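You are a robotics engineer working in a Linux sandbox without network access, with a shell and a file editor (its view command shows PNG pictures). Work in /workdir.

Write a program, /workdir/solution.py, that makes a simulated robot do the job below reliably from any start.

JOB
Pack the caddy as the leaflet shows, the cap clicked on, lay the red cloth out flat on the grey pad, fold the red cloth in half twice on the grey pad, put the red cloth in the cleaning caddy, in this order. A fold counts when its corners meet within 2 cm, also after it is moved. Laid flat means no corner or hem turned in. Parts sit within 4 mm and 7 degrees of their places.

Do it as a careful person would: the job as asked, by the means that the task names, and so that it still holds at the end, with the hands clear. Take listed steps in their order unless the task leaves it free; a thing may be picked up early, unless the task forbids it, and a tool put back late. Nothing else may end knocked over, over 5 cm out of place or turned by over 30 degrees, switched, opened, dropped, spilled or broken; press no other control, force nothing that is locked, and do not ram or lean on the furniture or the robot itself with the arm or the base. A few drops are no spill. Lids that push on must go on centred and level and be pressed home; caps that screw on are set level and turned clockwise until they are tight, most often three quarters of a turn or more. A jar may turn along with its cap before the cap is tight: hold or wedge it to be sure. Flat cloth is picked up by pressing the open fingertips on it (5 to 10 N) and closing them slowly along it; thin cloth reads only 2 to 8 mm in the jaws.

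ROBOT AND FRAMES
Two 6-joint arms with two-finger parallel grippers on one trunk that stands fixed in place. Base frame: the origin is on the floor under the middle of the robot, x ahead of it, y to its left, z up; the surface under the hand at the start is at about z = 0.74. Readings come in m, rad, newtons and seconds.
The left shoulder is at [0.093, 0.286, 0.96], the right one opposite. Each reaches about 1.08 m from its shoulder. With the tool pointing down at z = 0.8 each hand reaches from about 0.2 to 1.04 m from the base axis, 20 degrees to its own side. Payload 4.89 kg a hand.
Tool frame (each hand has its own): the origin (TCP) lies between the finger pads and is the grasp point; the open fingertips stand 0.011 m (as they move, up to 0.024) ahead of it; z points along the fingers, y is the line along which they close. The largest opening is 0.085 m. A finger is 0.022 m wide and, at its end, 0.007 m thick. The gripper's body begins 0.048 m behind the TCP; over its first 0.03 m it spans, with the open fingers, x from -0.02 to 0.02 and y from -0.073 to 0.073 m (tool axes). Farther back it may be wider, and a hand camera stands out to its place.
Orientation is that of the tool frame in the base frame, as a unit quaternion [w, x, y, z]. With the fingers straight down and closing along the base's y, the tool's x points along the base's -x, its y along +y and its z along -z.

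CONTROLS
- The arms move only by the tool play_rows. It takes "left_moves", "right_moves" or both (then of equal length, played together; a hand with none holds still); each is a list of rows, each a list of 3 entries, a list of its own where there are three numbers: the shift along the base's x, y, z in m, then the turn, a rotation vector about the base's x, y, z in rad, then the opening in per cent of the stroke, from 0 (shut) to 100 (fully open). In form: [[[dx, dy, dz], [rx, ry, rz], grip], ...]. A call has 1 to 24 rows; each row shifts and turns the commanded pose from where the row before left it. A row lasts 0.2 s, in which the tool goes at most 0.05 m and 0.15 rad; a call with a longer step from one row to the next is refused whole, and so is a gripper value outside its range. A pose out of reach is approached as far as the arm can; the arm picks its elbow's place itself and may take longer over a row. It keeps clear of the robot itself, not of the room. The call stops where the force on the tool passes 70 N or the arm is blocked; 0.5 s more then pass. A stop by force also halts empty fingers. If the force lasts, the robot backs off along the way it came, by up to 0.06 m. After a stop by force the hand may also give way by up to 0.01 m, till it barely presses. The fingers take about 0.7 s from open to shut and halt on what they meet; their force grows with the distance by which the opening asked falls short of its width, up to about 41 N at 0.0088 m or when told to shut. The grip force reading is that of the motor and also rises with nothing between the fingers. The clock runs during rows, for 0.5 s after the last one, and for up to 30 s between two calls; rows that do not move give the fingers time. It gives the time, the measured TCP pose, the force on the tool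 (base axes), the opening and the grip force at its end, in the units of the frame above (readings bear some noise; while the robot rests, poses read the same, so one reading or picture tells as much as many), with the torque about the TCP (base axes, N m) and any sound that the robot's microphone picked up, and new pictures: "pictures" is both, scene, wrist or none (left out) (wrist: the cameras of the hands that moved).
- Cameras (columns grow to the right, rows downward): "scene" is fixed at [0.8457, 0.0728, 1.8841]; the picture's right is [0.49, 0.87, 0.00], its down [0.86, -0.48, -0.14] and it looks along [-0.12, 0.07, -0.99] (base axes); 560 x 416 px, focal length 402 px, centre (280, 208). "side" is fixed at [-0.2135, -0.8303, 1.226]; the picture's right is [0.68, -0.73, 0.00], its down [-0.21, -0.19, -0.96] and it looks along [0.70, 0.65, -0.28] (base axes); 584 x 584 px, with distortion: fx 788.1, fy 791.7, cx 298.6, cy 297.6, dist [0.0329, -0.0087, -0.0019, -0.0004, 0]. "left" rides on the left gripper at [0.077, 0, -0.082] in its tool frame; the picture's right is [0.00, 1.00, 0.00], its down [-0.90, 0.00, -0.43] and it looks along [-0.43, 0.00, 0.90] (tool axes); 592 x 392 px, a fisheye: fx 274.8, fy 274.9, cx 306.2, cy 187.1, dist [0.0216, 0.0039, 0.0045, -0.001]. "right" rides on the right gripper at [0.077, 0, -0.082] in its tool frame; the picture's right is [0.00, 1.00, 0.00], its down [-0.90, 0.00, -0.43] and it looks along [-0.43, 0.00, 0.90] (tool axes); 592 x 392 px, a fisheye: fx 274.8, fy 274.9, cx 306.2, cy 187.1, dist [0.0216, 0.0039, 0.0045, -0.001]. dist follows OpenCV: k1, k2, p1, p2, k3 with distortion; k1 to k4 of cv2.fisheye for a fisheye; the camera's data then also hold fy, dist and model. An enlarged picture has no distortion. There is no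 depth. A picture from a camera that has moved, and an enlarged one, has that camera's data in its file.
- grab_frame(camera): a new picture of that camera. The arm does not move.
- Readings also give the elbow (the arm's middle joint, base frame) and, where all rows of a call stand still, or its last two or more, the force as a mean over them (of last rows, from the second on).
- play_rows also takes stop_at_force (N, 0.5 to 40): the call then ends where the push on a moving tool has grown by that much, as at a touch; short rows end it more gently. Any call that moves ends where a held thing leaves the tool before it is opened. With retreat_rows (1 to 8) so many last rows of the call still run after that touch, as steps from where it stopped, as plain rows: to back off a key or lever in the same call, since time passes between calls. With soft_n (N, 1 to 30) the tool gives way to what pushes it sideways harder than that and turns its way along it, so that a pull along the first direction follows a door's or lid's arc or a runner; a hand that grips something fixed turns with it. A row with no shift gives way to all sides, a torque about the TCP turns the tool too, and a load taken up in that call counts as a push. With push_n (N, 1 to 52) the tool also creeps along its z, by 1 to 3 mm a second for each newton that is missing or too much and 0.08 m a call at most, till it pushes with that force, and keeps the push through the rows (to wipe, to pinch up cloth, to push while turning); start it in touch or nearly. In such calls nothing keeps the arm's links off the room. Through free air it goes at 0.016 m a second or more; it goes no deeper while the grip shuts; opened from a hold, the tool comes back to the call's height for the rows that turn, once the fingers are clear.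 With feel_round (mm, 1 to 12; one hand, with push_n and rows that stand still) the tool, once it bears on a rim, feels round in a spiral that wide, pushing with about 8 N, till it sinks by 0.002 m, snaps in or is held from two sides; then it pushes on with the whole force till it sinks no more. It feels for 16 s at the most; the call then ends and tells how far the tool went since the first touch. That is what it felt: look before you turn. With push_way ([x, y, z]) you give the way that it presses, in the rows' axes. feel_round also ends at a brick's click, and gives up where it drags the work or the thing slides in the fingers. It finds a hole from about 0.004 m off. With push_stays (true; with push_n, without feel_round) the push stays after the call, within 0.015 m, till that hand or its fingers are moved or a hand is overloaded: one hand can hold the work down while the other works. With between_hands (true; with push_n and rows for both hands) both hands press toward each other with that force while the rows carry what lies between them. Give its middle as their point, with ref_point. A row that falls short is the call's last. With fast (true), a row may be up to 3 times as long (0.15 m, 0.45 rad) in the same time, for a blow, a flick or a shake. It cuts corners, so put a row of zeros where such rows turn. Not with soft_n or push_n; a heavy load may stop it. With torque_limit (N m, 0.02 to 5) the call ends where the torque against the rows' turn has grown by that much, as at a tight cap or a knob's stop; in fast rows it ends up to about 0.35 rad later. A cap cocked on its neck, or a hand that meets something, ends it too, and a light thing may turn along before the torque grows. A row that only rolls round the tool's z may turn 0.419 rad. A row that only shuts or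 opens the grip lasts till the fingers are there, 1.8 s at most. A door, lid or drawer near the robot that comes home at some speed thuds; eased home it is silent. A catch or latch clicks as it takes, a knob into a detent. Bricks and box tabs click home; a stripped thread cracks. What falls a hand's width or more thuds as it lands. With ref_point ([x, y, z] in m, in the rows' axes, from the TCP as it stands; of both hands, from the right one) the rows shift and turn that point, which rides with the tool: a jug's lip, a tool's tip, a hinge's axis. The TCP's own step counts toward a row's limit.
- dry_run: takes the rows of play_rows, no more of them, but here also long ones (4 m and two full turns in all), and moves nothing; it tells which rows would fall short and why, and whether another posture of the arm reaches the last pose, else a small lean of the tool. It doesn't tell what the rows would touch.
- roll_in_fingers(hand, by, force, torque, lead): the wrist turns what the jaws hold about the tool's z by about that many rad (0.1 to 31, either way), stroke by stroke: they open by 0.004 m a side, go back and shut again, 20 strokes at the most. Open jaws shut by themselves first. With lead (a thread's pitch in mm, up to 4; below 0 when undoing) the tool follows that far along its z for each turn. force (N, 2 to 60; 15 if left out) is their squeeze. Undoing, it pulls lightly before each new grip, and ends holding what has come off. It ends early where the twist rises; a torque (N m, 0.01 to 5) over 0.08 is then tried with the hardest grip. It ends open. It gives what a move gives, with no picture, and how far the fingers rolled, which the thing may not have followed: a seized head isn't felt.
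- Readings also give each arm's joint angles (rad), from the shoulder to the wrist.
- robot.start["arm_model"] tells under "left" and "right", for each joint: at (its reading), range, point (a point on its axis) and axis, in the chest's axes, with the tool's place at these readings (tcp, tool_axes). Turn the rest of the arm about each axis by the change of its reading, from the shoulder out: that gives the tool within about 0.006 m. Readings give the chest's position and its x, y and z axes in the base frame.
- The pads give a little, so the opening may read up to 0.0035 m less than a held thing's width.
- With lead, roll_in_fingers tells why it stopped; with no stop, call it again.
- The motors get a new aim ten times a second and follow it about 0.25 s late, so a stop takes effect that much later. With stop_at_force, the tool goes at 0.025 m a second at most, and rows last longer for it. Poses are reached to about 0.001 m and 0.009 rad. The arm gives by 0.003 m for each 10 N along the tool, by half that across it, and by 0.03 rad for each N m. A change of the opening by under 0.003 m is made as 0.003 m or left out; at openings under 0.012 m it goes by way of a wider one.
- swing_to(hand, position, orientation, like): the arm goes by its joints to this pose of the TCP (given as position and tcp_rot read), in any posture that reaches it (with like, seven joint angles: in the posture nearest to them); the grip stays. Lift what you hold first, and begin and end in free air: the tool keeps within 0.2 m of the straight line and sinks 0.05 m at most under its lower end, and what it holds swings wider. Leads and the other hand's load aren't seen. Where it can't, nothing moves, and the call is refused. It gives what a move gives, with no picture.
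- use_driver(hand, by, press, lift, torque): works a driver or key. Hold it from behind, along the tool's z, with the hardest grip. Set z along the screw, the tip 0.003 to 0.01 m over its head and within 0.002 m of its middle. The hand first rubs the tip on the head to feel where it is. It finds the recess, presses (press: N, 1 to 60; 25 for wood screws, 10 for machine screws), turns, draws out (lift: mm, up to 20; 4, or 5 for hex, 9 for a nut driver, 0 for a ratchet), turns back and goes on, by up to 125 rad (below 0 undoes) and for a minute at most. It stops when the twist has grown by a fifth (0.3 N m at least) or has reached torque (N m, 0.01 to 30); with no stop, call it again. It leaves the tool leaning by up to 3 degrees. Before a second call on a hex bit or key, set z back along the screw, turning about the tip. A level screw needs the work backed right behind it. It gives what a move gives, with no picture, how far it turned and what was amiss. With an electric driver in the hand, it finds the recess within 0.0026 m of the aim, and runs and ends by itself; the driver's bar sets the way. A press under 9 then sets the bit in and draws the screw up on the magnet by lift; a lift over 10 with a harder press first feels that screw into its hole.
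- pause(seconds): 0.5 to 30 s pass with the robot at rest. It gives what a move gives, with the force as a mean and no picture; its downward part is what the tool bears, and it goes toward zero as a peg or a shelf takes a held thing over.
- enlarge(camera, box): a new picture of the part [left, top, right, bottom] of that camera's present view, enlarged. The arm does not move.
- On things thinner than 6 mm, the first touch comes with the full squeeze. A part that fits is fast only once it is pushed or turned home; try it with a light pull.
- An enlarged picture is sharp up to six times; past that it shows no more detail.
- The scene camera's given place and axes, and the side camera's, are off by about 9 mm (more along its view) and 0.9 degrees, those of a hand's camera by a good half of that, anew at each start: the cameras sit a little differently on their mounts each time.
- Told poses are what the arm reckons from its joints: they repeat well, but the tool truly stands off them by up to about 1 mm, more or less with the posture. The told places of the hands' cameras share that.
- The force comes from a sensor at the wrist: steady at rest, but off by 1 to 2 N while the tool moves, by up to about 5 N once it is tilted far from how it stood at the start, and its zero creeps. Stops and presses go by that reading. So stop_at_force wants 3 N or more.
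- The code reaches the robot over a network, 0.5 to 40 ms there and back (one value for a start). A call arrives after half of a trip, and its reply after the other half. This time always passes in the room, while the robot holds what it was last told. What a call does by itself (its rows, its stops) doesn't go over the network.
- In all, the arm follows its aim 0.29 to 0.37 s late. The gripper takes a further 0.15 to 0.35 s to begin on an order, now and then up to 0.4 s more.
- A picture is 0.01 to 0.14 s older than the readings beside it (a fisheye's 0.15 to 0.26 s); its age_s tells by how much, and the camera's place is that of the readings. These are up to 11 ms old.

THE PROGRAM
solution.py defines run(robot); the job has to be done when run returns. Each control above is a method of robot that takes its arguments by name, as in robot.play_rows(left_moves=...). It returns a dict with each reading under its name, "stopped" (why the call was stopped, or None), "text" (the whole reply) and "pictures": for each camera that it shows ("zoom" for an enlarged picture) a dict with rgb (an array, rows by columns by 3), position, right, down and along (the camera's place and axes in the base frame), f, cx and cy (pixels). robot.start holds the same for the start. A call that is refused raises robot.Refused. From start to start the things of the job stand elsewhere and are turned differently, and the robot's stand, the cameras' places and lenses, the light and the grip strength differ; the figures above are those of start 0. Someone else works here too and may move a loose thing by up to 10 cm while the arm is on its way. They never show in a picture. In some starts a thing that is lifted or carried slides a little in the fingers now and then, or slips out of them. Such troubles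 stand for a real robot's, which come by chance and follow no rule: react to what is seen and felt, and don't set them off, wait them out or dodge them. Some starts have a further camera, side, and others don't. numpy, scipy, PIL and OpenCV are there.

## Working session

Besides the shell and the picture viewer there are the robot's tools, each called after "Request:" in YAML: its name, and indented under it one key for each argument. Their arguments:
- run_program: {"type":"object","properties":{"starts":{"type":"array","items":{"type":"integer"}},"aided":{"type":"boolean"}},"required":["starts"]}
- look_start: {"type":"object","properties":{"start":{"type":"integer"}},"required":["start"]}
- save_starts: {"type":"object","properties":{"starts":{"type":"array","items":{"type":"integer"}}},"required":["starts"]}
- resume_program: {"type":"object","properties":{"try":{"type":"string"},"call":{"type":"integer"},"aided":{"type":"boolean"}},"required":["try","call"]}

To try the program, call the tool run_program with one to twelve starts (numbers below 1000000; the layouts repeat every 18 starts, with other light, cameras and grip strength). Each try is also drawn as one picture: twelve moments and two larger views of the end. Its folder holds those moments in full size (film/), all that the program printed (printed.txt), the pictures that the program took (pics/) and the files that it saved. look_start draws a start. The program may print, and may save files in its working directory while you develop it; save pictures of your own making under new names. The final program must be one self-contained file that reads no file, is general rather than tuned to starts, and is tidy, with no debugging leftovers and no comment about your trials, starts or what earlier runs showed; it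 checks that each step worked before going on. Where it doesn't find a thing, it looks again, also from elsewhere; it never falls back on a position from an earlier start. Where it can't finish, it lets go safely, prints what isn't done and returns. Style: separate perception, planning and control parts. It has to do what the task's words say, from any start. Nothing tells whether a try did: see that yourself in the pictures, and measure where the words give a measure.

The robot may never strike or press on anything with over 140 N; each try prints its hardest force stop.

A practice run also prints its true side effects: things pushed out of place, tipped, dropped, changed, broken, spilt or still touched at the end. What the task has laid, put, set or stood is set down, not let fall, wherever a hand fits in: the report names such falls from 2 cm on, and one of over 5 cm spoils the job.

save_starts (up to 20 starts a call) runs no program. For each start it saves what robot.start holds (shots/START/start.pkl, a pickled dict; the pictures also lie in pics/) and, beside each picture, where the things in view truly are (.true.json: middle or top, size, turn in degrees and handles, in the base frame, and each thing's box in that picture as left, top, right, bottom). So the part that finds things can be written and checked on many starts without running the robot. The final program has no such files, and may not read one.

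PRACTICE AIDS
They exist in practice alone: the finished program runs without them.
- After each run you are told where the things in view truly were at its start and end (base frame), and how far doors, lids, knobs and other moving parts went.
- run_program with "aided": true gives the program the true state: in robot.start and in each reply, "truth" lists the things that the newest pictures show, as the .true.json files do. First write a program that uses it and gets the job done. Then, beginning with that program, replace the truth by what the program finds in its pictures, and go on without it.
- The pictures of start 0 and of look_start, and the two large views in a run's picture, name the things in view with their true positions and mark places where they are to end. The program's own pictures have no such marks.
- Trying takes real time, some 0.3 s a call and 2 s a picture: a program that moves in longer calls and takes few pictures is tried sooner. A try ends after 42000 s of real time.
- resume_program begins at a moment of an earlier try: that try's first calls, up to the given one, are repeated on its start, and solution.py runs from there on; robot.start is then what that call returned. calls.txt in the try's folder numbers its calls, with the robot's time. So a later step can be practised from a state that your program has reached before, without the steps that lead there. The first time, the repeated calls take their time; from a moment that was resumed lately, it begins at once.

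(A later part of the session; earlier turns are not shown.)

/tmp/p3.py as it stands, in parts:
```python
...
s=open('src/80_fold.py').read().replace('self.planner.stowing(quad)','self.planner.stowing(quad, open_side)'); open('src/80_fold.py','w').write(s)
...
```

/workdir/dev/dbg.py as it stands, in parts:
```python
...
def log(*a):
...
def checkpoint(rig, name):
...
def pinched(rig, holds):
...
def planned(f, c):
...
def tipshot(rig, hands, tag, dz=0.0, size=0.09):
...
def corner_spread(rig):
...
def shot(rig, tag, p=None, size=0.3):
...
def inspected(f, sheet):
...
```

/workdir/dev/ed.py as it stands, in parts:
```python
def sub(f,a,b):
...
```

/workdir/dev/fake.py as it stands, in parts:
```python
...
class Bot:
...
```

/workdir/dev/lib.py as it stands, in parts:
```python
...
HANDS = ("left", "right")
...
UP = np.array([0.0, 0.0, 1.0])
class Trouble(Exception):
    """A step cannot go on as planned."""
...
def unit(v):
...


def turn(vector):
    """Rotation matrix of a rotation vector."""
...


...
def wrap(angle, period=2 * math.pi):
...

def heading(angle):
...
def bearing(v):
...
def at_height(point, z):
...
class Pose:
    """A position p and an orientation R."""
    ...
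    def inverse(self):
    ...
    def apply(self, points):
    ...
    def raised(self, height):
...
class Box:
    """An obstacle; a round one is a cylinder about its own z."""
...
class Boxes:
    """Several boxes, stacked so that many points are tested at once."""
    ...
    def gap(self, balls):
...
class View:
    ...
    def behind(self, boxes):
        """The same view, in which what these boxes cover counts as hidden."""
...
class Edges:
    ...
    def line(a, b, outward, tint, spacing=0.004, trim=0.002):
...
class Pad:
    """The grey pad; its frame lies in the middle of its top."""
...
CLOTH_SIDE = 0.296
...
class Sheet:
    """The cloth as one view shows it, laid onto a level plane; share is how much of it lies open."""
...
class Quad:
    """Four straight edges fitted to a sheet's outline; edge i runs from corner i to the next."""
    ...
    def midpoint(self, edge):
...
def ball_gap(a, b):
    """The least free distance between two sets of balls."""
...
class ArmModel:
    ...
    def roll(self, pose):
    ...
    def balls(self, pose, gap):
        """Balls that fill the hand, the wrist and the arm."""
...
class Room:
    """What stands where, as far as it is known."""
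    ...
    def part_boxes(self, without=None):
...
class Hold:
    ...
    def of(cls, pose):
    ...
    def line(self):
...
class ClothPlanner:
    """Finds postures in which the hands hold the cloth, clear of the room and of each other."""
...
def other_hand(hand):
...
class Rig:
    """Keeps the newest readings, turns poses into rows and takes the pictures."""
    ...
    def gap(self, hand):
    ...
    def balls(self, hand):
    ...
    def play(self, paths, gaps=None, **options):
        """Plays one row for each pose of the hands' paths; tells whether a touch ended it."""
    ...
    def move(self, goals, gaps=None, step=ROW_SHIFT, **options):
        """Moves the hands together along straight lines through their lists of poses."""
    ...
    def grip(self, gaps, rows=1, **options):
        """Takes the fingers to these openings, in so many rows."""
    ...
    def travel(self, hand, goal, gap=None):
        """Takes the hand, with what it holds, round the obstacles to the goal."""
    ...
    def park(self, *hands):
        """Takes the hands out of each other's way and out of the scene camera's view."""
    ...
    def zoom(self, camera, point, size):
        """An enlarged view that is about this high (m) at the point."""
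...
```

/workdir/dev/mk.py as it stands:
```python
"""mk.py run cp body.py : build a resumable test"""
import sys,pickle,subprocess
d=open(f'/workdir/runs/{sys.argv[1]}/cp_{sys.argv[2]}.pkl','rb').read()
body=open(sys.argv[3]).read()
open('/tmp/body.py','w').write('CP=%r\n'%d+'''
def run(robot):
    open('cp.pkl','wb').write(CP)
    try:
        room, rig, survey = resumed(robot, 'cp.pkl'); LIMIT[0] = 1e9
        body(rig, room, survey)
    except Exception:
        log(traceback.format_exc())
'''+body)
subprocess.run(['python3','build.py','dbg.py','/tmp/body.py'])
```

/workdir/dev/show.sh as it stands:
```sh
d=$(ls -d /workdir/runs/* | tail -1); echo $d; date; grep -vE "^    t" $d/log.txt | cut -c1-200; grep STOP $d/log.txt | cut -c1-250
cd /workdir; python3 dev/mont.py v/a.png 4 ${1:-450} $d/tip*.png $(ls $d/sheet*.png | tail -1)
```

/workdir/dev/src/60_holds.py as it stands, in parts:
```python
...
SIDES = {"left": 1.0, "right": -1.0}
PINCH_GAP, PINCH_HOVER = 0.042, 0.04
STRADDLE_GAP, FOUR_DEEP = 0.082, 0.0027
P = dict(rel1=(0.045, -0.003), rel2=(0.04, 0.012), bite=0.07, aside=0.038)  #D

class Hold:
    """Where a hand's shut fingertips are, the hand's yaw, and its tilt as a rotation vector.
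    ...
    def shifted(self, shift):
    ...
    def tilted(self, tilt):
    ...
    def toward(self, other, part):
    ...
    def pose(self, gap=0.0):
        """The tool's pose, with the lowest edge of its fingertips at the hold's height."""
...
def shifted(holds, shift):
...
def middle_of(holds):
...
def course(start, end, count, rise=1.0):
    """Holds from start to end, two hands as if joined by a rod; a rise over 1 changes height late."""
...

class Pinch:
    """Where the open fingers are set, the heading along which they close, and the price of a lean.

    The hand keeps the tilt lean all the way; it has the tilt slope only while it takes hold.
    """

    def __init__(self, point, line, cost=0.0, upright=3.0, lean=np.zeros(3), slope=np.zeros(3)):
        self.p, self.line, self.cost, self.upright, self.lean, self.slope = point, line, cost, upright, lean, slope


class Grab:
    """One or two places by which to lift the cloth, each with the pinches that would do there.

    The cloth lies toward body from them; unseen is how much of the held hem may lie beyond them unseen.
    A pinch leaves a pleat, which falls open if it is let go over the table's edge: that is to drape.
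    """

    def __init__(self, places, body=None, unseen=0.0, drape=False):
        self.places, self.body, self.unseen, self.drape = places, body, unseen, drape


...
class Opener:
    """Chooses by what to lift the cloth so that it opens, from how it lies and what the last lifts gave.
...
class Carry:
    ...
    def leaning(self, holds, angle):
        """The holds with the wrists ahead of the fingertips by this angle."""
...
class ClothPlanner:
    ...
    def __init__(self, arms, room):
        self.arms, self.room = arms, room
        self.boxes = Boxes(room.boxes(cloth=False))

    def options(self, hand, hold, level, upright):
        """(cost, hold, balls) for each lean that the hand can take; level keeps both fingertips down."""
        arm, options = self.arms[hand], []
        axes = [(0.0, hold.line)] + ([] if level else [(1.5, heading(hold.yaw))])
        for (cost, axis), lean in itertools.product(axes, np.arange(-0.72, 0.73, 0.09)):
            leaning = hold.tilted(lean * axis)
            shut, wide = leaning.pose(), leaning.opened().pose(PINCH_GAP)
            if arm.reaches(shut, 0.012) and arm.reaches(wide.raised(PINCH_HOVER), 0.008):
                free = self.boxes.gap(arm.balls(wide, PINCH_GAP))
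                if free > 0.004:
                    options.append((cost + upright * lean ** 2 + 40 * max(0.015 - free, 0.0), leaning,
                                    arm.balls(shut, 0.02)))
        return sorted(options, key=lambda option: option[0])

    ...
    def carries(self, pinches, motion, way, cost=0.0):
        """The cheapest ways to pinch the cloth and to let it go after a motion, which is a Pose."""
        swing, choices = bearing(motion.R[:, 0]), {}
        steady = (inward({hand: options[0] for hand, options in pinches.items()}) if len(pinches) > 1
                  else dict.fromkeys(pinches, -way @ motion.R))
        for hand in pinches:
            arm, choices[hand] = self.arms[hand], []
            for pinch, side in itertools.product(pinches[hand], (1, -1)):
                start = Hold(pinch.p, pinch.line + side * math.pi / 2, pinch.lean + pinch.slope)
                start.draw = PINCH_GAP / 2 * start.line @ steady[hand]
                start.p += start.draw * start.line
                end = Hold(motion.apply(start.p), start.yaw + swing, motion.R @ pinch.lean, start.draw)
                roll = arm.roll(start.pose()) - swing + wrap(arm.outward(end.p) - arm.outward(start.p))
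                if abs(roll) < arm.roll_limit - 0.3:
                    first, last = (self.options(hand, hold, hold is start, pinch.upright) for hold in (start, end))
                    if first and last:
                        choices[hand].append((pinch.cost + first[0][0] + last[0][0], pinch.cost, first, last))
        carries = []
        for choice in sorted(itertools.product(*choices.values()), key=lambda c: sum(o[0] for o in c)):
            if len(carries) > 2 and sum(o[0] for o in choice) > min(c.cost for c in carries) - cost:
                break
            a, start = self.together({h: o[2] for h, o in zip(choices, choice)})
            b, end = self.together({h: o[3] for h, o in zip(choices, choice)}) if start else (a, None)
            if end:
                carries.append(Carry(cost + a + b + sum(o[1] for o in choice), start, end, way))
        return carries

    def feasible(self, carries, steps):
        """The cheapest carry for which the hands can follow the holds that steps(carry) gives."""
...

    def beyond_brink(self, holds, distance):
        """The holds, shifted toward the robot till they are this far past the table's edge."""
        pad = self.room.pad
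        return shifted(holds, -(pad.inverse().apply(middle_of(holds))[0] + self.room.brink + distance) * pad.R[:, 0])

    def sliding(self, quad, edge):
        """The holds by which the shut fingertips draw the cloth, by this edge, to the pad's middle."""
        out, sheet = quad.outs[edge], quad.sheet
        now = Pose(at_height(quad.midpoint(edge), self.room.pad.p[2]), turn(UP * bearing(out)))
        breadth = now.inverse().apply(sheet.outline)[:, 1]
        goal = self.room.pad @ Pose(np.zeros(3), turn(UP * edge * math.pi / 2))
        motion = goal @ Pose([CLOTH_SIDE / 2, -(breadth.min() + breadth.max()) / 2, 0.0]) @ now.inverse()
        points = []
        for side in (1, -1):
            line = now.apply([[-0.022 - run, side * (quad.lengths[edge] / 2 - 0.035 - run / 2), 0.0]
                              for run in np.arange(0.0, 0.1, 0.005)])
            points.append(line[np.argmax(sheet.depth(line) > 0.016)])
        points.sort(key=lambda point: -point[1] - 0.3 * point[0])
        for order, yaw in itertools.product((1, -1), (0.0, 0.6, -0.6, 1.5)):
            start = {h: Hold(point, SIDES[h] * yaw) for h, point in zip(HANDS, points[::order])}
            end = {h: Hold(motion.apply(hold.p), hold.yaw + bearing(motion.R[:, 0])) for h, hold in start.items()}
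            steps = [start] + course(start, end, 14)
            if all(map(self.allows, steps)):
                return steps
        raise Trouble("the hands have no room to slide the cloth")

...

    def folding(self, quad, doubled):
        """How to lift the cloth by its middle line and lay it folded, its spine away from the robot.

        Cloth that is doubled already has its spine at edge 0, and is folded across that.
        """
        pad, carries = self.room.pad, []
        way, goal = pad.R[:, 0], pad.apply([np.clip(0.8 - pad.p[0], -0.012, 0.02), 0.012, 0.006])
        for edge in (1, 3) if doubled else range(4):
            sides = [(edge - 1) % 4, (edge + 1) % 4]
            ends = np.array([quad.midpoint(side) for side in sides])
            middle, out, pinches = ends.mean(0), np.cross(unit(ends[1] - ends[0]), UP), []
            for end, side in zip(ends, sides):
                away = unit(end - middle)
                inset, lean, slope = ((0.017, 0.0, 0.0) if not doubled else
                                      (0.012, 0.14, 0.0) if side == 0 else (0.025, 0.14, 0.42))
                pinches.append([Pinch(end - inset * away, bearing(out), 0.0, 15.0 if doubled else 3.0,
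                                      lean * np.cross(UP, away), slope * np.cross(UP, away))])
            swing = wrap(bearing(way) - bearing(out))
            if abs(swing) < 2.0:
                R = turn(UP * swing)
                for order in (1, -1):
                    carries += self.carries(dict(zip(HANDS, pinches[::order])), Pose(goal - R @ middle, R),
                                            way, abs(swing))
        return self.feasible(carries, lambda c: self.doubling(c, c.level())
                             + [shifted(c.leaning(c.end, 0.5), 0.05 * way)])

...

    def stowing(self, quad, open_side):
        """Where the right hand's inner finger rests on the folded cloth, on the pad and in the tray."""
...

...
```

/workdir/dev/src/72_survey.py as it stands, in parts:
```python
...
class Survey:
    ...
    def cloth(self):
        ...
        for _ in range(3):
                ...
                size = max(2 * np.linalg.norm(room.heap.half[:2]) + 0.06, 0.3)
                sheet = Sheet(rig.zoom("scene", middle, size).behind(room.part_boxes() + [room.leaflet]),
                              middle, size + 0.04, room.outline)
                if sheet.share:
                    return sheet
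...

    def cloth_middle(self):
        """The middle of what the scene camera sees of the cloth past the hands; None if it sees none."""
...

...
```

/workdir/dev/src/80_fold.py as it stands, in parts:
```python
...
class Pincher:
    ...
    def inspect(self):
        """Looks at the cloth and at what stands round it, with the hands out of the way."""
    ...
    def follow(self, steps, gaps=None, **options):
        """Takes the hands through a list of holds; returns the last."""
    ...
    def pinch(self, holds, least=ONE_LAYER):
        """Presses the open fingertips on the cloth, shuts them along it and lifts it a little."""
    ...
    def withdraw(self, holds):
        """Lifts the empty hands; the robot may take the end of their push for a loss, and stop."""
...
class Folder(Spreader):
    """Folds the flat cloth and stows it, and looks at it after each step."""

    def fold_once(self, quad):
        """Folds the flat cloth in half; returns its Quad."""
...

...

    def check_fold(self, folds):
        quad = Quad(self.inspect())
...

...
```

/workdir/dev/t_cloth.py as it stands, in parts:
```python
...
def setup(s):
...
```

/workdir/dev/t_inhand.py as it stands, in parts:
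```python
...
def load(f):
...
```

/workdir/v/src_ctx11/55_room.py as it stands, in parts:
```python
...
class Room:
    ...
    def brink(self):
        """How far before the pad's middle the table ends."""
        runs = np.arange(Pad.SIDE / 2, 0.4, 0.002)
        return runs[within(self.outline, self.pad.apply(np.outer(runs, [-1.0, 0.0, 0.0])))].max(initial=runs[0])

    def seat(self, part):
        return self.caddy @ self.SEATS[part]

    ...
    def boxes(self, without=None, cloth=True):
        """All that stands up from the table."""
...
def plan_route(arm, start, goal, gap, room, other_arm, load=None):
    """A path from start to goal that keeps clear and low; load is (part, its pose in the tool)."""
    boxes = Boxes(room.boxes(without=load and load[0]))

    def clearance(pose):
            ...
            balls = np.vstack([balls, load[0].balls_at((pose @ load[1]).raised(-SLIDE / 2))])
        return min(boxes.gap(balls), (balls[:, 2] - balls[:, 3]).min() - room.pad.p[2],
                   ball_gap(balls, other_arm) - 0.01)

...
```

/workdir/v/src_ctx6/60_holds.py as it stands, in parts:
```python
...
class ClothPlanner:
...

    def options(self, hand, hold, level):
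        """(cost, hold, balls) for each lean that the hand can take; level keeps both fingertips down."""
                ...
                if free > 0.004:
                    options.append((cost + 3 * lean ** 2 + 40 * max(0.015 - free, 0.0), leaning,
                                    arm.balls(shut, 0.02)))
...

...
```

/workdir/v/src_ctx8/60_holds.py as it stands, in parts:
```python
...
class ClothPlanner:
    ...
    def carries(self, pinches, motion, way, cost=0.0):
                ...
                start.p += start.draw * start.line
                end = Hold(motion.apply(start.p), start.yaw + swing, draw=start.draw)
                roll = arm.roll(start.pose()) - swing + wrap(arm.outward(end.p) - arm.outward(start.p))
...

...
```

View /workdir/v/a.png

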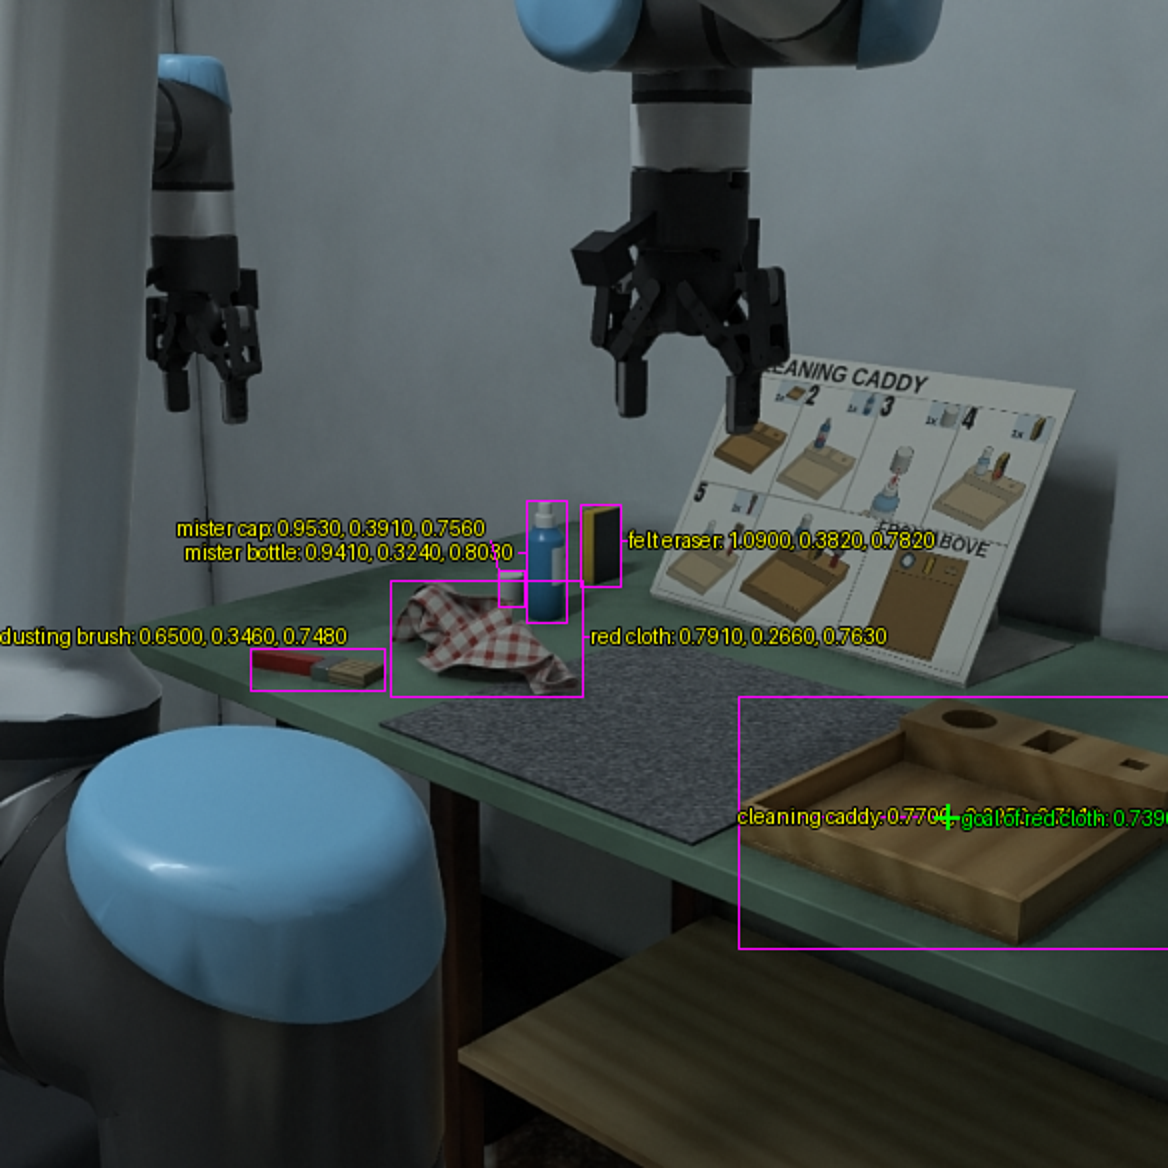

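```bash
cd /workdir/dev; cp -r src ../v/src_ctx13; cat ed.py; python3 - <<'E'
from ed import *
import re
def sub_(f,a,b):
    p='src/'+f; s=open(p).read(); assert s.count(a)==1,(f,a,s.count(a)); open(p,'w').write(s.replace(a,b))
def btw(f,a,b,new):
    p='src/'+f; s=open(p).read(); i=s.index(a); j=s.index(b,i); open(p,'w').write(s[:i]+new+s[j:])
sub_('55_room.py','''    def seat(self, part):''','''    def slab(self, top):
        """A box for the table, from its near edge on and up to this height over the pad."""
        return Box(self.pad @ Pose([1.0 - self.brink, 0.0, top - 0.4]), (2.0, 4.0, 0.8))

    def seat(self, part):''')
sub_('55_room.py','''    boxes = Boxes(room.boxes(without=load and load[0]))
''','''    boxes = Boxes(room.boxes(without=load and load[0]) + [room.slab(0.0)])
''')
sub_('55_room.py','''        return min(boxes.gap(balls), (balls[:, 2] - balls[:, 3]).min() - room.pad.p[2],
                   ball_gap(balls, other_arm) - 0.01)''','''        return min(boxes.gap(balls), ball_gap(balls, other_arm) - 0.01)''')
sub_('55_room.py','''        runs = np.arange(Pad.SIDE / 2, 0.4, 0.002)
''','''        if self.outline is None:
            return 0.5
        runs = np.arange(Pad.SIDE / 2, 0.4, 0.002)
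''')
sub_('60_holds.py','''P = dict(rel1''','''# The doubled cloth: how far its hems lie behind the fingers, its skew, and how far a corner juts out.
FLAP, SKEW, OVERHANG = 0.132, 0.31, 0.028
P = dict(rel1''')
btw('60_holds.py','class Pinch:','class Grab:','''class Pinch:
    """Where the open fingers are set, the heading along which they close, and what that costs.

    sides tells which way the hand may face: to the left (1) or right (-1) of that heading.
    """

    def __init__(self, point, line, cost=0.0, sides=(1, -1)):
        self.p, self.line, self.cost, self.sides = point, line, cost, sides


''')
sub_('60_holds.py','''            for pinch, side in itertools.product(pinches[hand], (1, -1)):
                start = Hold(pinch.p, pinch.line + side * math.pi / 2, pinch.lean + pinch.slope)''','''            for pinch, side in ((pinch, side) for pinch in pinches[hand] for side in pinch.sides):
                start = Hold(pinch.p, pinch.line + side * math.pi / 2)''')
sub_('60_holds.py','start.yaw + swing, motion.R @ pinch.lean, start.draw)','start.yaw + swing, draw=start.draw)')
sub_('60_holds.py','self.options(hand, hold, hold is start, pinch.upright)','self.options(hand, hold, hold is start)')
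sub_('60_holds.py','def options(self, hand, hold, level, upright):','def options(self, hand, hold, level):')
sub_('60_holds.py','cost + upright * lean ** 2','cost + 3 * lean ** 2')
sub_('60_holds.py','''self.boxes = Boxes(room.boxes(cloth=False))''','''self.boxes = Boxes(room.boxes(cloth=False) + [room.slab(-0.015)])''')
btw('60_holds.py','    def beyond_brink(','    def sliding(','''    def beyond_brink(self, holds, distance, way=None):
        """The holds, shifted back along the way till all are this far past the table's edge."""
        pad = self.room.pad
        way = pad.R[:, 0] if way is None else way
        inside = max(self.inside(hold.p) for hold in holds.values())
        return shifted(holds, -(inside + distance) / (way @ pad.R[:, 0]) * way)

    def inside(self, point):
        """How far behind the table's near edge a point lies."""
        return self.room.pad.inverse().apply(point)[0] + self.room.brink

''')
btw('60_holds.py','    def folding(','    def stowing(','''    def folding(self, quad, keeper):
        """How to lift the cloth by its middle line and lay it doubled, its spine away from the robot.

        It is laid askew, so that its corners on the keeper's side jut out over the table's edge.
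        """
        pad, side, carries = self.room.pad, SIDES[keeper], []
        way = pad.R @ heading(side * SKEW)
        corner = pad.apply([-self.room.brink - OVERHANG, side * 0.12, 0.006])
        goal = corner + FLAP * way - side * CLOTH_SIDE / 2 * np.cross(UP, way)
        for edge in range(4):
            ends = np.array([quad.midpoint((edge + 1) % 4), quad.midpoint((edge - 1) % 4)])
            middle, out = ends.mean(0), np.cross(unit(ends[0] - ends[1]), UP)
            pinches = {hand: [Pinch(end - 0.017 * unit(end - middle), bearing(out),
                                    sides=(-side,) if hand == keeper else (1, -1))]
                       for hand, end in zip(HANDS, ends)}
            swing = wrap(bearing(way) - bearing(out))
            if abs(swing) < 2.0:
                R = turn(UP * swing)
                carries += self.carries(pinches, Pose(goal - R @ middle, R), way, abs(swing))
        return self.feasible(carries, lambda c: self.doubling(c, c.start)
                             + [shifted(c.leaning(c.end, 0.5), 0.05 * way)])

    def doubling(self, carry, holds):
        """The holds by which the pinched middle line rises, goes back and draws its flaps over the table's edge."""
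        up = {h: hold.shifted(0.165 * UP).tilted(-hold.tilt) for h, hold in carry.start.items()}
        back = shifted(self.beyond_brink(carry.end, 0.045, carry.way), 0.16 * UP)
        low, end = shifted(back, -0.125 * UP), carry.leaning(carry.end, 0.5)
        over = carry.leaning(shifted(low, 0.14 * carry.way - 0.012 * UP), 0.5)
        return (course(holds, up, 8) + course(up, back, 14) + course(back, low, 7)
                + course(low, over, 10) + course(over, end, 8))

    def clamping(self, point, way, side):
        """The level hold that takes a jutting hem by its faces, on the line through a point and along the way.

        Its fingertips all but meet the table's flank; its camera is on the right (side 1) or left (-1).
        """
        ahead = self.room.pad.R[:, 0]
        clear = 0.003 + 0.011 * abs(np.cross(ahead, way)[2])
        point = at_height(point - (self.inside(point) + clear) / (way @ ahead) * way, self.room.pad.p[2] - 0.003)
        return Hold(point, bearing(way) + side * math.pi / 2, math.pi / 2 * np.cross(way, UP))

    def turning_over(self, holds, keeper, middle, way):
        """The holds by which one end of the doubled cloth goes over the line through middle along way."""
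        steps, across = [], np.cross(UP, way)
        for angle in np.linspace(0.0, math.pi, 29)[1:]:
            part, radius = angle / math.pi, (abs(math.cos(angle)) ** 1.4 + math.sin(angle) ** 1.4) ** (-1 / 1.4)
            steps.append({})
            for hand, hold in holds.items():
                arm = (hold.p - middle) @ across
                landing = self.room.pad.p[2] + (0.008 if hand == keeper else 0.005)
                point = (hold.p + arm * (radius * math.cos(angle) - 1) * across
                         + (abs(arm) * radius * math.sin(angle) + part * (landing - hold.p[2])) * UP)
                yaw = hold.yaw + SIDES[keeper] * (angle if hand == keeper else -angle)
                pitch = 0.0 if hand == keeper else 1.5 * max(part - 0.5, 0.0)
                steps[-1][hand] = Hold(point, yaw, hold.tilt + pitch * across)
        return steps

''')
btw('80_fold.py','    def fold_once(','    def check_fold(','''    def fold_once(self, quad, keeper):
        """Folds the flat cloth in half; returns the keeper's hold on an end of the spine, and the way to it."""
        carry, free = self.planner.folding(quad, keeper), other_hand(keeper)
        if carry is None:
            raise Trouble("the hands cannot reach the cloth's middle line")
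        planned(self, carry)  #D
        self.opener = Opener(favoured=-carry.way)
        holds = self.carry(self.planner.doubling(carry, self.pinch(carry.start)))
        shot(self.rig, "down", middle_of(holds) - 0.05 * carry.way)  #D
        self.slip_off({free: holds[free]}, {free: 0.045 * carry.way - 0.003 * UP})
        return holds[keeper], carry.way

    def slip_off(self, holds, runs):
        """Opens the fingers a little and draws them off the cloth's edge."""
        self.follow([holds] * 3, [0.022] * 3)
        self.withdraw(self.follow(course(holds, {h: holds[h].shifted(runs[h]) for h in holds}, 6), [0.022] * 6))

    def clamp(self, hand, hold):
        """Shuts the level fingers on all layers of a hem that juts out over the table's edge."""
        rig, shut = self.rig, hold.pose()
        wide = shut.raised(-0.006)
        rig.travel(hand, wide.shifted(-0.06 * shut.R[:, 2]), CLAMP_GAP)
        tipshot(rig, [hand], "far", 0.0, 0.2)  #D
        rig.move({hand: wide}, step=0.012, stop_at_force=6.0)
        tipshot(rig, [hand], "open", 0.0, 0.12)  #D
        rig.play({hand: [wide.toward(shut, t) for t in np.arange(1, 9) / 8]},
                 {hand: np.linspace(CLAMP_GAP, 0.014, 8)})
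        rig.grip({hand: 0.0})
        pinched(rig, [hand]); tipshot(rig, [hand], "shut", 0.0, 0.12)  #D
        return hold

    def fold_again(self, keeper, spine, way):
        """Takes the jutting corners, and turns that end of the doubled cloth over onto the other."""
        rig, free, side = self.rig, other_hand(keeper), SIDES[keeper]
        outward = side * np.cross(UP, way)
        waiting = self.planner.clamping(spine.p, way, side).shifted(-0.06 * way)
        rig.travel(free, waiting.pose(), CLAMP_GAP)
        middle = at_height(spine.p - 0.13 * outward - 0.06 * way, self.room.pad.p[2] + 0.002)
        self.sheet = Sheet(rig.zoom("scene", middle, 0.4), middle, 0.44, self.room.outline)
        inspected(self, self.sheet); log("FOLD 1", corner_spread(rig)); checkpoint(rig, "fold1")  #D
        quad = Quad(self.sheet)
        near, far = (max(quad.corners, key=(sign * outward - way).dot) for sign in (1, -1))
        outward = unit(near - far)
        way = side * np.cross(outward, UP)
        holds = {keeper: spine, free: self.clamp(free, self.planner.clamping(near - 0.015 * outward, way, side))}
        shot(rig, "clamp", holds[free].p, 0.2)  #D
        steps = self.planner.turning_over(holds, keeper, (near + far) / 2, way)
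        self.carry(steps[:14]); shot(rig, "mid", middle + 0.05 * UP, 0.35)  #D
        self.carry(steps[14:21]); shot(rig, "late", middle + 0.03 * UP, 0.35)  #D
        holds = self.carry(steps[21:])
        shot(rig, "over", middle_of(holds), 0.25)  #D
        self.slip_off(holds, {keeper: 0.04 * way + 0.012 * UP, free: -0.035 * way + 0.008 * UP})
        return self.check_fold(2)

''')
sub_('60_holds.py','STRADDLE_GAP, FOUR_DEEP = ','CLAMP_GAP = 0.05\nSTRADDLE_GAP, FOUR_DEEP = ')
E
cat > b_y1.py <<'E'
def body(rig, room, survey):
    f = Folder(rig, room, survey)
    quad = Quad(f.inspect()); log('brink', room.brink, room.pad.p)
    keeper = HANDS[int(room.pad.p[1] < -0.02)]
    spine, way = f.fold_once(quad, keeper)
    f.fold_again(keeper, spine, way)
E
python3 mk.py 031_start9 flat b_y1.py; python3 build.py >/dev/null; cat fake.py fakebody.py | head -120
```

```text
def sub(f,a,b):
    f='/workdir/dev/src/'+f if '/' not in f else f
    s=open(f).read(); assert s.count(a)==1,(f,a,s.count(a)); open(f,'w').write(s.replace(a,b))
def between(f,a,b,new):
    f='/workdir/dev/src/'+f if '/' not in f else f
    s=open(f).read(); i=s.index(a); j=s.index(b,i+1) if b else len(s); open(f,'w').write(s[:i]+new+s[j:])
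3213 lines
"""dry test of the cloth control with a kinematic stand-in robot"""
import sys; sys.path.insert(0,'/workdir'); import os; os.makedirs('/tmp/fk',exist_ok=True)
import t_cloth, solution as s, numpy as np, pickle, copy
from scipy.spatial.transform import Rotation
D=t_cloth.D; os.chdir('/tmp/fk'); open('log.txt','w')
class Bot:
    def __init__(b,st): b.start=st; b.r={k:copy.deepcopy(v) for k,v in st.items()}; b.r['stopped']=None; b.r['text']=''; b.rows=0
    def play_rows(b,**k):
        for h in s.HANDS:
            rows=k.get(h+'_moves',[]); assert len(rows)<=24
            for i,(d,r,g) in enumerate(rows):
                assert np.linalg.norm(d)<=0.05 and np.linalg.norm(r)<=0.15 and 0<=g<=100,(d,r,g)
                b.r[h+'_position']=(np.array(b.r[h+'_position'])+d).tolist(); w,x,y,z=b.r[h+'_tcp_rot']
                x,y,z,w=(Rotation.from_rotvec(r)*Rotation.from_quat([x,y,z,w])).as_quat(); b.r[h+'_tcp_rot']=[w,x,y,z]; b.r[h+'_finger_gap']=max(g*0.00085,0.008)
            if rows: b.r[h+'_wrist_force']=[0,0,k.get('push_n',0)]; n=len(rows)
        b.r['time_s']+=0.2*n+0.5
        if k.get('stop_at_force')==3.0 and abs(b.r['left_position'][1]-b.r['right_position'][1])>0.22: return dict(b.r,stopped='as much as was asked')
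        return dict(b.r)
    def pause(b,seconds): return dict(b.r)
s.TIPS[0]=False; s.hung=lambda *a:0; s.corners_now=lambda *a:0; s.balance=lambda *a:0; s.shot=lambda *a:0; s.checkpoint=lambda *a:0; s.corner_spread=lambda *a:0; s.LIMIT[0]=1e9
for n in map(int,sys.argv[1:]):
    R,room,T=t_cloth.setup(n); r2=s.Room(); r2.pad=s.Pose(room.pad.p); r2.caddy=s.Pose(room.caddy.p); r2.packed=set(s.PARTS); r2.leaflet=room.leaflet; r2.outline=np.array([[-1,0,room.pad.p[0]-0.19]])
    bot=Bot(pickle.load(open(f'/workdir/shots/{n}/start.pkl','rb'))); rig=s.Rig(bot,r2); f=s.Folder(rig,r2,None); rig.move(s.PARKING); m=r2.pad.p+[0,0.01,0.002]
    def tr(tag,fn):
        t=bot.r['time_s']
        try: fn(); rig.park()
        except s.Trouble as e:
            import traceback; print(n,tag,'TROUBLE',e,[(x.name,x.line[:50]) for x in traceback.extract_tb(e.__traceback__)][2:5]); f.free_hands()
        return '%s %.0f'%(tag,bot.r['time_s']-t)
    out=[]
    def Q(m,a,b,yaw=0):
        q=t_cloth.Q(m,a,b,yaw); S=s.Sheet.__new__(s.Sheet); c=q.corners; S.outline=np.vstack([np.linspace(c[i],c[(i+1)%4],100) for i in range(4)]); S.depth=lambda p: np.ones(len(p)); S.share=0.25; S.reach=lambda *a: 0.0; q.blunt=np.zeros(4); q.sheet=S; q.flaw=lambda f:None; return q
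    import glob
    cur=[Q(m,.2,.2)]; f.planner=s.ClothPlanner(rig.arms,r2); s.inspected=lambda *a:0
    def cloth(): rig.park(); return cur[0].sheet
    hol=[0]
    def hollow(h): hol[0]+=1; return hol[0]%3==0
    class Sv: track_caddy=staticmethod(lambda b: None); cloth_middle=staticmethod(lambda: m+[np.random.choice([-0.13,0,0]),0,0]); hollow_under=staticmethod(hollow)
    Sv.cloth=staticmethod(cloth); f.survey=Sv; s.Quad=lambda sh: cur[0]
    if os.environ.get('SPREAD'):
      cur[0]=Q(m+[-0.09,0.02,0],.2,.296,0.05)
      for fn in ['027_start0/sheet01','027_start0/sheet03','027_start4/sheet01','027_start4/sheet03','027_start4/sheet05','027_start4/sheet08','026_start0/sheet05','031_start3/sheet08']:
        S=t_cloth.rebuild(pickle.load(open(f'/workdir/runs/{fn}.pkl','rb'))); S.__class__=s.Sheet; S=t_cloth.moved(S,(np.array(T['red cloth']['centre']) if fn.endswith('01') else m+[-0.05,0.05,0])-S.outline.mean(0))
        if fn.startswith('031'): f.opener=s.Opener(corner=S.outline.mean(0)+[-0.06,0.07,0])
        g=f.opener.grabs(S,None)
        out.append(tr(fn[8:]+str([len(x.places) for x in g]),lambda: out.append(next((i for i,x in enumerate(g) if f.open_out(x)),'NO WAY'))))
    cur[0]=Q(m,.148,.148)
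    out.append(tr('f1',lambda: f.fold_once(Q(m,.296,.296))))
    for yaw in (0.02,-0.02): out.append(tr('f2',lambda: out.append(f.fold_again(Q(m+[-0.035,0,0],.148,.296,yaw))[1])))
    for side in (1,-1):
      cur[0]=Q(r2.caddy.apply(s.Caddy.TRAY_MIDDLE)+[0.01*side,0.005,0],.15,.15,-0.15*side)
      out.append(tr('stow%d'%side,lambda: f.stow(Q(m+[-0.035,0,0],.148,.148,-0.2*side),side)))
    print(n,out)
"""fakebody.py start x y yaw : dry run of body() with a folded quad"""
import sys
args=sys.argv[1:]; sys.argv=sys.argv[:1]
from fake import *
n=int(args[0]); R,room,T=t_cloth.setup(n); r2=s.Room(); r2.pad=s.Pose(room.pad.p); r2.caddy=s.Pose(room.caddy.p); r2.packed=set(s.PARTS); r2.leaflet=room.leaflet; r2.outline=np.array([[-1,0,room.pad.p[0]-0.19]])
bot=Bot(pickle.load(open(f'/workdir/shots/{n}/start.pkl','rb'))); rig=s.Rig(bot,r2); rig.move(s.PARKING)
def Q(m,a,b,yaw=0):
    q=t_cloth.Q(m,a,b,yaw); S=s.Sheet.__new__(s.Sheet); c=q.corners; S.outline=np.vstack([np.linspace(c[i],c[(i+1)%4],100) for i in range(4)]); S.depth=lambda p: np.ones(len(p)); S.share=0.25; S.reach=lambda *a: 0.0; q.sheet=S; q.flaw=lambda f:None; return q
q=Q(np.array([float(args[1]),float(args[2]),0.746]),.15,.15,float(args[3]))
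s.Quad=lambda sh:q; s.Folder.inspect=lambda f:q.sheet; s.tipshot=lambda *a:0
class Sv: track_caddy=staticmethod(lambda b: None)
s.checkpoint=lambda *a:0
s.body(rig,r2,Sv); print(open('log.txt').read())
```

```bash
cd /workdir/dev; python3 - <<'E'
from ed import *
sub('80_fold.py','self.sheet = Sheet(rig.zoom("scene", middle, 0.4), middle, 0.44, self.room.outline)','self.sheet = self.survey.cloth_round(middle, 0.4)')
sub('72_survey.py','''                sheet = Sheet(rig.zoom("scene", middle, size).behind(room.part_boxes() + [room.leaflet]),
                              middle, size + 0.04, room.outline)
''','''                sheet = self.cloth_round(middle, size)
''')
sub('72_survey.py','''    def cloth_middle(self):''','''    def cloth_round(self, middle, size):
        """The cloth as an enlarged view of this size shows it round a point."""
        view = self.rig.zoom("scene", middle, size).behind(self.room.part_boxes() + [self.room.leaflet])
        return Sheet(view, middle, size + 0.04, self.room.outline)

    def cloth_middle(self):''')
E
cat > fake2.py <<'E'
"""dry test of folds and stow on the layouts"""
import sys
args=sys.argv[1:]; sys.argv=sys.argv[:1]
from fake import *
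import math,traceback
def Q(m,a,b,yaw=0):
    q=t_cloth.Q(m,a,b,yaw); S=s.Sheet.__new__(s.Sheet); c=q.corners; S.outline=np.vstack([np.linspace(c[i],c[(i+1)%4],100) for i in range(4)]); S.depth=lambda p: np.ones(len(p)); S.share=a*b/.296**2; q.blunt=np.zeros(4); q.sheet=S; S.quad=q; q.flaw=lambda f:None; return q
s.Quad=lambda sh:sh.quad; s.tipshot=lambda *a:0; s.inspected=lambda *a:0
for n in map(int,args):
    R,room,T=t_cloth.setup(n); r2=s.Room(); r2.pad=s.Pose(room.pad.p); r2.caddy=s.Pose(room.caddy.p); r2.packed=set(s.PARTS); r2.leaflet=room.leaflet; r2.outline=np.array([[-1,0,room.pad.p[0]-0.19]])
    bot=Bot(pickle.load(open(f'/workdir/shots/{n}/start.pkl','rb'))); rig=s.Rig(bot,r2); rig.move(s.PARKING)
    cur=[None]
    class Sv:
        track_caddy=staticmethod(lambda b: None)
        cloth_round=staticmethod(lambda *a: cur[0].sheet)
        @staticmethod
        def cloth(): rig.park(); return cur[0].sheet
    f=s.Folder(rig,r2,Sv); f.planner=s.ClothPlanner(rig.arms,r2)
    keeper=s.HANDS[int(r2.pad.p[1]<-0.02)]; sd=s.SIDES[keeper]; t0=bot.r['time_s']
    try:
        spine,way=f.fold_once(Q(r2.pad.p+[0,0,.002],.296,.296),keeper); side=sd*np.cross(s.UP,way)
        m=spine.p-0.131*side-0.058*way; cur[0]=Q(m,.148,.296,s.bearing(way))
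        ck=f.check_fold; f.check_fold=lambda k:None; so=f.slip_off
        def slip(h,r):
            print('   end tilts',{k:s.Hold.of(rig.pose(k)).tilt.round(2).tolist() for k in h},'roll',[round(rig.arms[k].roll(rig.pose(k)),2) for k in h]); so(h,r)
        f.slip_off=slip
        f.fold_again(keeper,spine,way); cur[0]=Q(m-0.074*side,.148,.148,s.bearing(way)); rig.park()
        if hasattr(f,'shove'):
            f.slip_off=so; exec(open('/workdir/dev/fake_stow.py').read())
        print(n,r2.pad.p.round(3),keeper,'ok %.0f s'%(bot.r['time_s']-t0))
    except s.Trouble as e:
        print(n,r2.pad.p.round(3),keeper,'TROUBLE',e,[(x.name,x.line[:60]) for x in traceback.extract_tb(e.__traceback__)][1:4])
E
python3 mk.py 031_start9 flat b_y1.py; time python3 fake2.py $(seq 0 17)
```

```text
3217 lines
   end tilts {'left': [-0.25, 0.32, 0.0], 'right': [0.25, -0.78, 0.0]} roll [-2.21, 1.51]
0 [0.78  0.015 0.744] left ok 60 s
   end tilts {'right': [0.15, 0.48, -0.0], 'left': [-0.25, -0.78, 0.0]} roll [2.07, -1.67]
1 [ 0.78  -0.135  0.744] right ok 64 s
   end tilts {'right': [0.23, 0.35, -0.0], 'left': [-0.25, -0.78, 0.0]} roll [2.18, -1.54]
2 [ 0.78  -0.035  0.744] right ok 63 s
   end tilts {'right': [0.23, 0.35, -0.0], 'left': [-0.25, -0.78, 0.0]} roll [2.18, -1.54]
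3 [ 0.78  -0.035  0.744] right ok 63 s
   end tilts {'left': [-0.25, 0.32, 0.0], 'right': [0.25, -0.78, 0.0]} roll [-2.21, 1.51]
4 [0.78  0.015 0.744] left ok 60 s
   end tilts {'right': [0.26, 0.26, -0.0], 'left': [-0.25, -0.78, 0.0]} roll [2.13, -1.58]
5 [ 0.83  -0.085  0.744] right ok 63 s
   end tilts {'right': [0.26, 0.26, -0.0], 'left': [-0.25, -0.78, 0.0]} roll [2.13, -1.58]
6 [ 0.83  -0.085  0.744] right ok 63 s
   end tilts {'left': [-0.25, 0.32, 0.0], 'right': [0.25, -0.78, 0.0]} roll [-2.21, 1.51]
7 [0.78  0.015 0.744] left ok 60 s
   end tilts {'right': [0.23, 0.35, -0.0], 'left': [-0.25, -0.78, 0.0]} roll [2.18, -1.54]
8 [ 0.78  -0.035  0.744] right ok 63 s
   end tilts {'right': [0.23, 0.35, -0.0], 'left': [-0.25, -0.78, 0.0]} roll [2.18, -1.54]
9 [ 0.78  -0.035  0.744] right ok 63 s
   end tilts {'left': [-0.25, 0.32, 0.0], 'right': [0.25, -0.78, 0.0]} roll [-2.21, 1.51]
10 [0.78  0.015 0.744] left ok 60 s
   end tilts {'left': [-0.21, 0.37, 0.0], 'right': [0.25, -0.78, 0.0]} roll [-2.15, 1.58]
11 [0.78  0.065 0.744] left ok 60 s
   end tilts {'right': [0.23, 0.35, -0.0], 'left': [-0.25, -0.78, 0.0]} roll [2.18, -1.54]
12 [ 0.78  -0.035  0.744] right ok 63 s
   end tilts {'right': [0.23, 0.35, -0.0], 'left': [-0.25, -0.78, 0.0]} roll [2.18, -1.54]
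13 [ 0.78  -0.035  0.744] right ok 63 s
   end tilts {'left': [-0.21, 0.37, 0.0], 'right': [0.25, -0.78, 0.0]} roll [-2.15, 1.58]
14 [0.78  0.065 0.744] left ok 60 s
   end tilts {'right': [0.15, 0.48, -0.0], 'left': [-0.25, -0.78, 0.0]} roll [2.07, -1.67]
15 [ 0.78  -0.135  0.744] right ok 64 s
   end tilts {'right': [0.23, 0.35, -0.0], 'left': [-0.25, -0.78, 0.0]} roll [2.18, -1.54]
16 [ 0.78  -0.035  0.744] right ok 63 s
   end tilts {'right': [0.3, 0.21, -0.0], 'left': [-0.25, -0.78, 0.0]} roll [2.18, -1.52]
17 [ 0.83  -0.035  0.744] right ok 63 s
real	0m17.557s
user	0m17.340s
sys	0m0.258s
```

Request:
resume_program:
  try: "031_start9"
  call: 258
  aided: true

```text
start 9: the program ran to its end; ended at 562 s after 56 calls; force stops 0; side effects: none; picture: runs/044_start9/film.png
truly, at the start (base frame, m): mister bottle middle [0.864, 0.343, 0.803], turned -60.0 degrees; felt eraser middle [0.842, 0.197, 0.782], turned 113.0 degrees; dusting brush middle [0.662, 0.276, 0.748], turned -7.0 degrees; mister cap middle [1.002, 0.327, 0.756], turned -127.0 degrees; red cloth middle [0.768, 0.305, 0.764], its own corners [[0.742, 0.409, 0.749], [0.796, 0.337, 0.746], [0.712, 0.2, 0.741], [0.725, 0.36, 0.756]], 24% lying open; grey pad top [0.78, -0.035, 0.744], turned -90.0 degrees; cleaning caddy top [0.739, -0.345, 0.746], turned -90.0 degrees; cleaning caddy middle [0.77, -0.345, 0.761], turned -90.0 degrees
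truly, at the end (base frame, m): mister bottle middle [0.872, -0.279, 0.811], turned 175.0 degrees; felt eraser middle [0.87, -0.348, 0.79], turned 90.0 degrees; dusting brush middle [0.872, -0.418, 0.816], turned 90.0 degrees; mister cap middle [0.872, -0.279, 0.864], turned -122.0 degrees; red cloth middle [0.696, 0.049, 0.749], its own corners [[0.634, 0.117, 0.745], [0.636, 0.135, 0.749], [0.649, 0.138, 0.745], [0.635, 0.116, 0.747]], 27% lying open; grey pad top [0.78, -0.035, 0.744], turned -90.0 degrees; cleaning caddy top [0.734, -0.347, 0.746], turned -90.0 degrees
```

```bash
cd /workdir/dev; sh show.sh
```

```text
/workdir/runs/044_start9
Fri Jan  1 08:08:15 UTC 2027
overview caddy  heap (array([ 0.775 , -0.035 ,  0.7697]), array([0.1475, 0.1475, 0.03  ]))
SHEET 1  area 1.006 true 0.99 [[922, 113, 753], [924, -179, 745], [630, -182, 750], [627, 111, 749]] hems ['300/289', '298/287', '295/273', '295/273'] t467 real 1108
  QUAD [[925, -178], [925, 114], [627, 111], [627, -186]] len [292. 298. 298. 298.] blunt [2. 0. 1. 6.] dents [2. 1. 4. 4.] bulge 2
brink 0.192 [ 0.779  -0.0352  0.7437]
  PLAN cost 0.3 way [ 1.  -0.3  0. ]  l [0.776 0.096 0.746] yaw 1.57 lean 0.00 draw -0 -> [0.77 0.07 0.75] swing -0.31 lean 0.00 r [ 0.776 -0.165  0.746] yaw 1.57 lean 0.00 draw -0 -> [ 0.69  -0.179  
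  press left F 6.6 off 39 z 0.7459
  press right F 6.8 off -3 z 0.7460
  PINCHED ['l gap 2.3 gf 21', 'r gap 2.3 gf 20']
  SHOT down 0.5 [[649, 128, 745], [566, -155, 722], [565, -155, 729], [650, 127, 749]] 0.763 ['l gap 2.3 gf 21', 'r gap 2.3 gf 21']
SHEET 2  area 0.478 true 0.51 [[649, 128, 745], [566, -155, 722], [565, -155, 729], [649, 127, 749]] hems ['258/231', '189/164', '150/138', '110/73'] t522 real 1422
  QUAD [[695, -200], [788, 82], [641, 131], [563, -155]] len [297. 155. 296. 139.] blunt [ 4.  1.  7. 27.] dents [18.  6. 22. 22.] bulge 4
FOLD 1 pairs 01 296 12 7 23 295 30 4 02 296 13 295
CHECKPOINT fold1 t 522.2 pics 4 real 1422
  PINCHED ['l gap 2.3 gf 21']
  SHOT clamp 0.51 [[649, 128, 745], [563, -156, 743], [562, -156, 744], [649, 127, 749]] 0.763 ['l gap 2.3 gf 21', 'r gap 2.3 gf 21']
  SHOT mid 0.27 [[643, 118, 745], [602, -12, 905], [602, -11, 902], [644, 117, 749]] 0.912 ['l gap 2.3 gf 21', 'r gap 2.3 gf 21']
  SHOT late 0.25 [[644, 120, 745], [631, 77, 853], [629, 75, 850], [645, 119, 749]] 0.854 ['l gap 2.3 gf 21', 'r gap 2.3 gf 21']
  SHOT over 0.26 [[642, 116, 745], [645, 134, 762], [643, 128, 762], [643, 114, 745]] 0.766 ['l gap 2.9 gf 20', 'r gap 2.9 gf 21']
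overview caddy err [-0.7 -1.6 -0.5] yaw 0.6/-90.0 heap (array([0.6962, 0.0484, 0.7697]), array([0.0735, 0.0771, 0.03  ]))
SHEET 3  area 0.258 true 0.27 [[634, 117, 745], [636, 135, 749], [649, 138, 745], [635, 116, 747]] hems ['153/130', '148/124', '147/103', '66/39'] t561 real 1695
  QUAD [[762, -34], [782, 111], [636, 140], [615, -15]] len [146. 150. 156. 148.] blunt [2. 2. 5. 2.] dents [3. 4. 4. 2.] bulge 2
FOLD 2 None pairs 01 19 12 14 23 26 30 2 02 26 13 19
CHECKPOINT fold2 t 561.0 pics 10 real 1695
```

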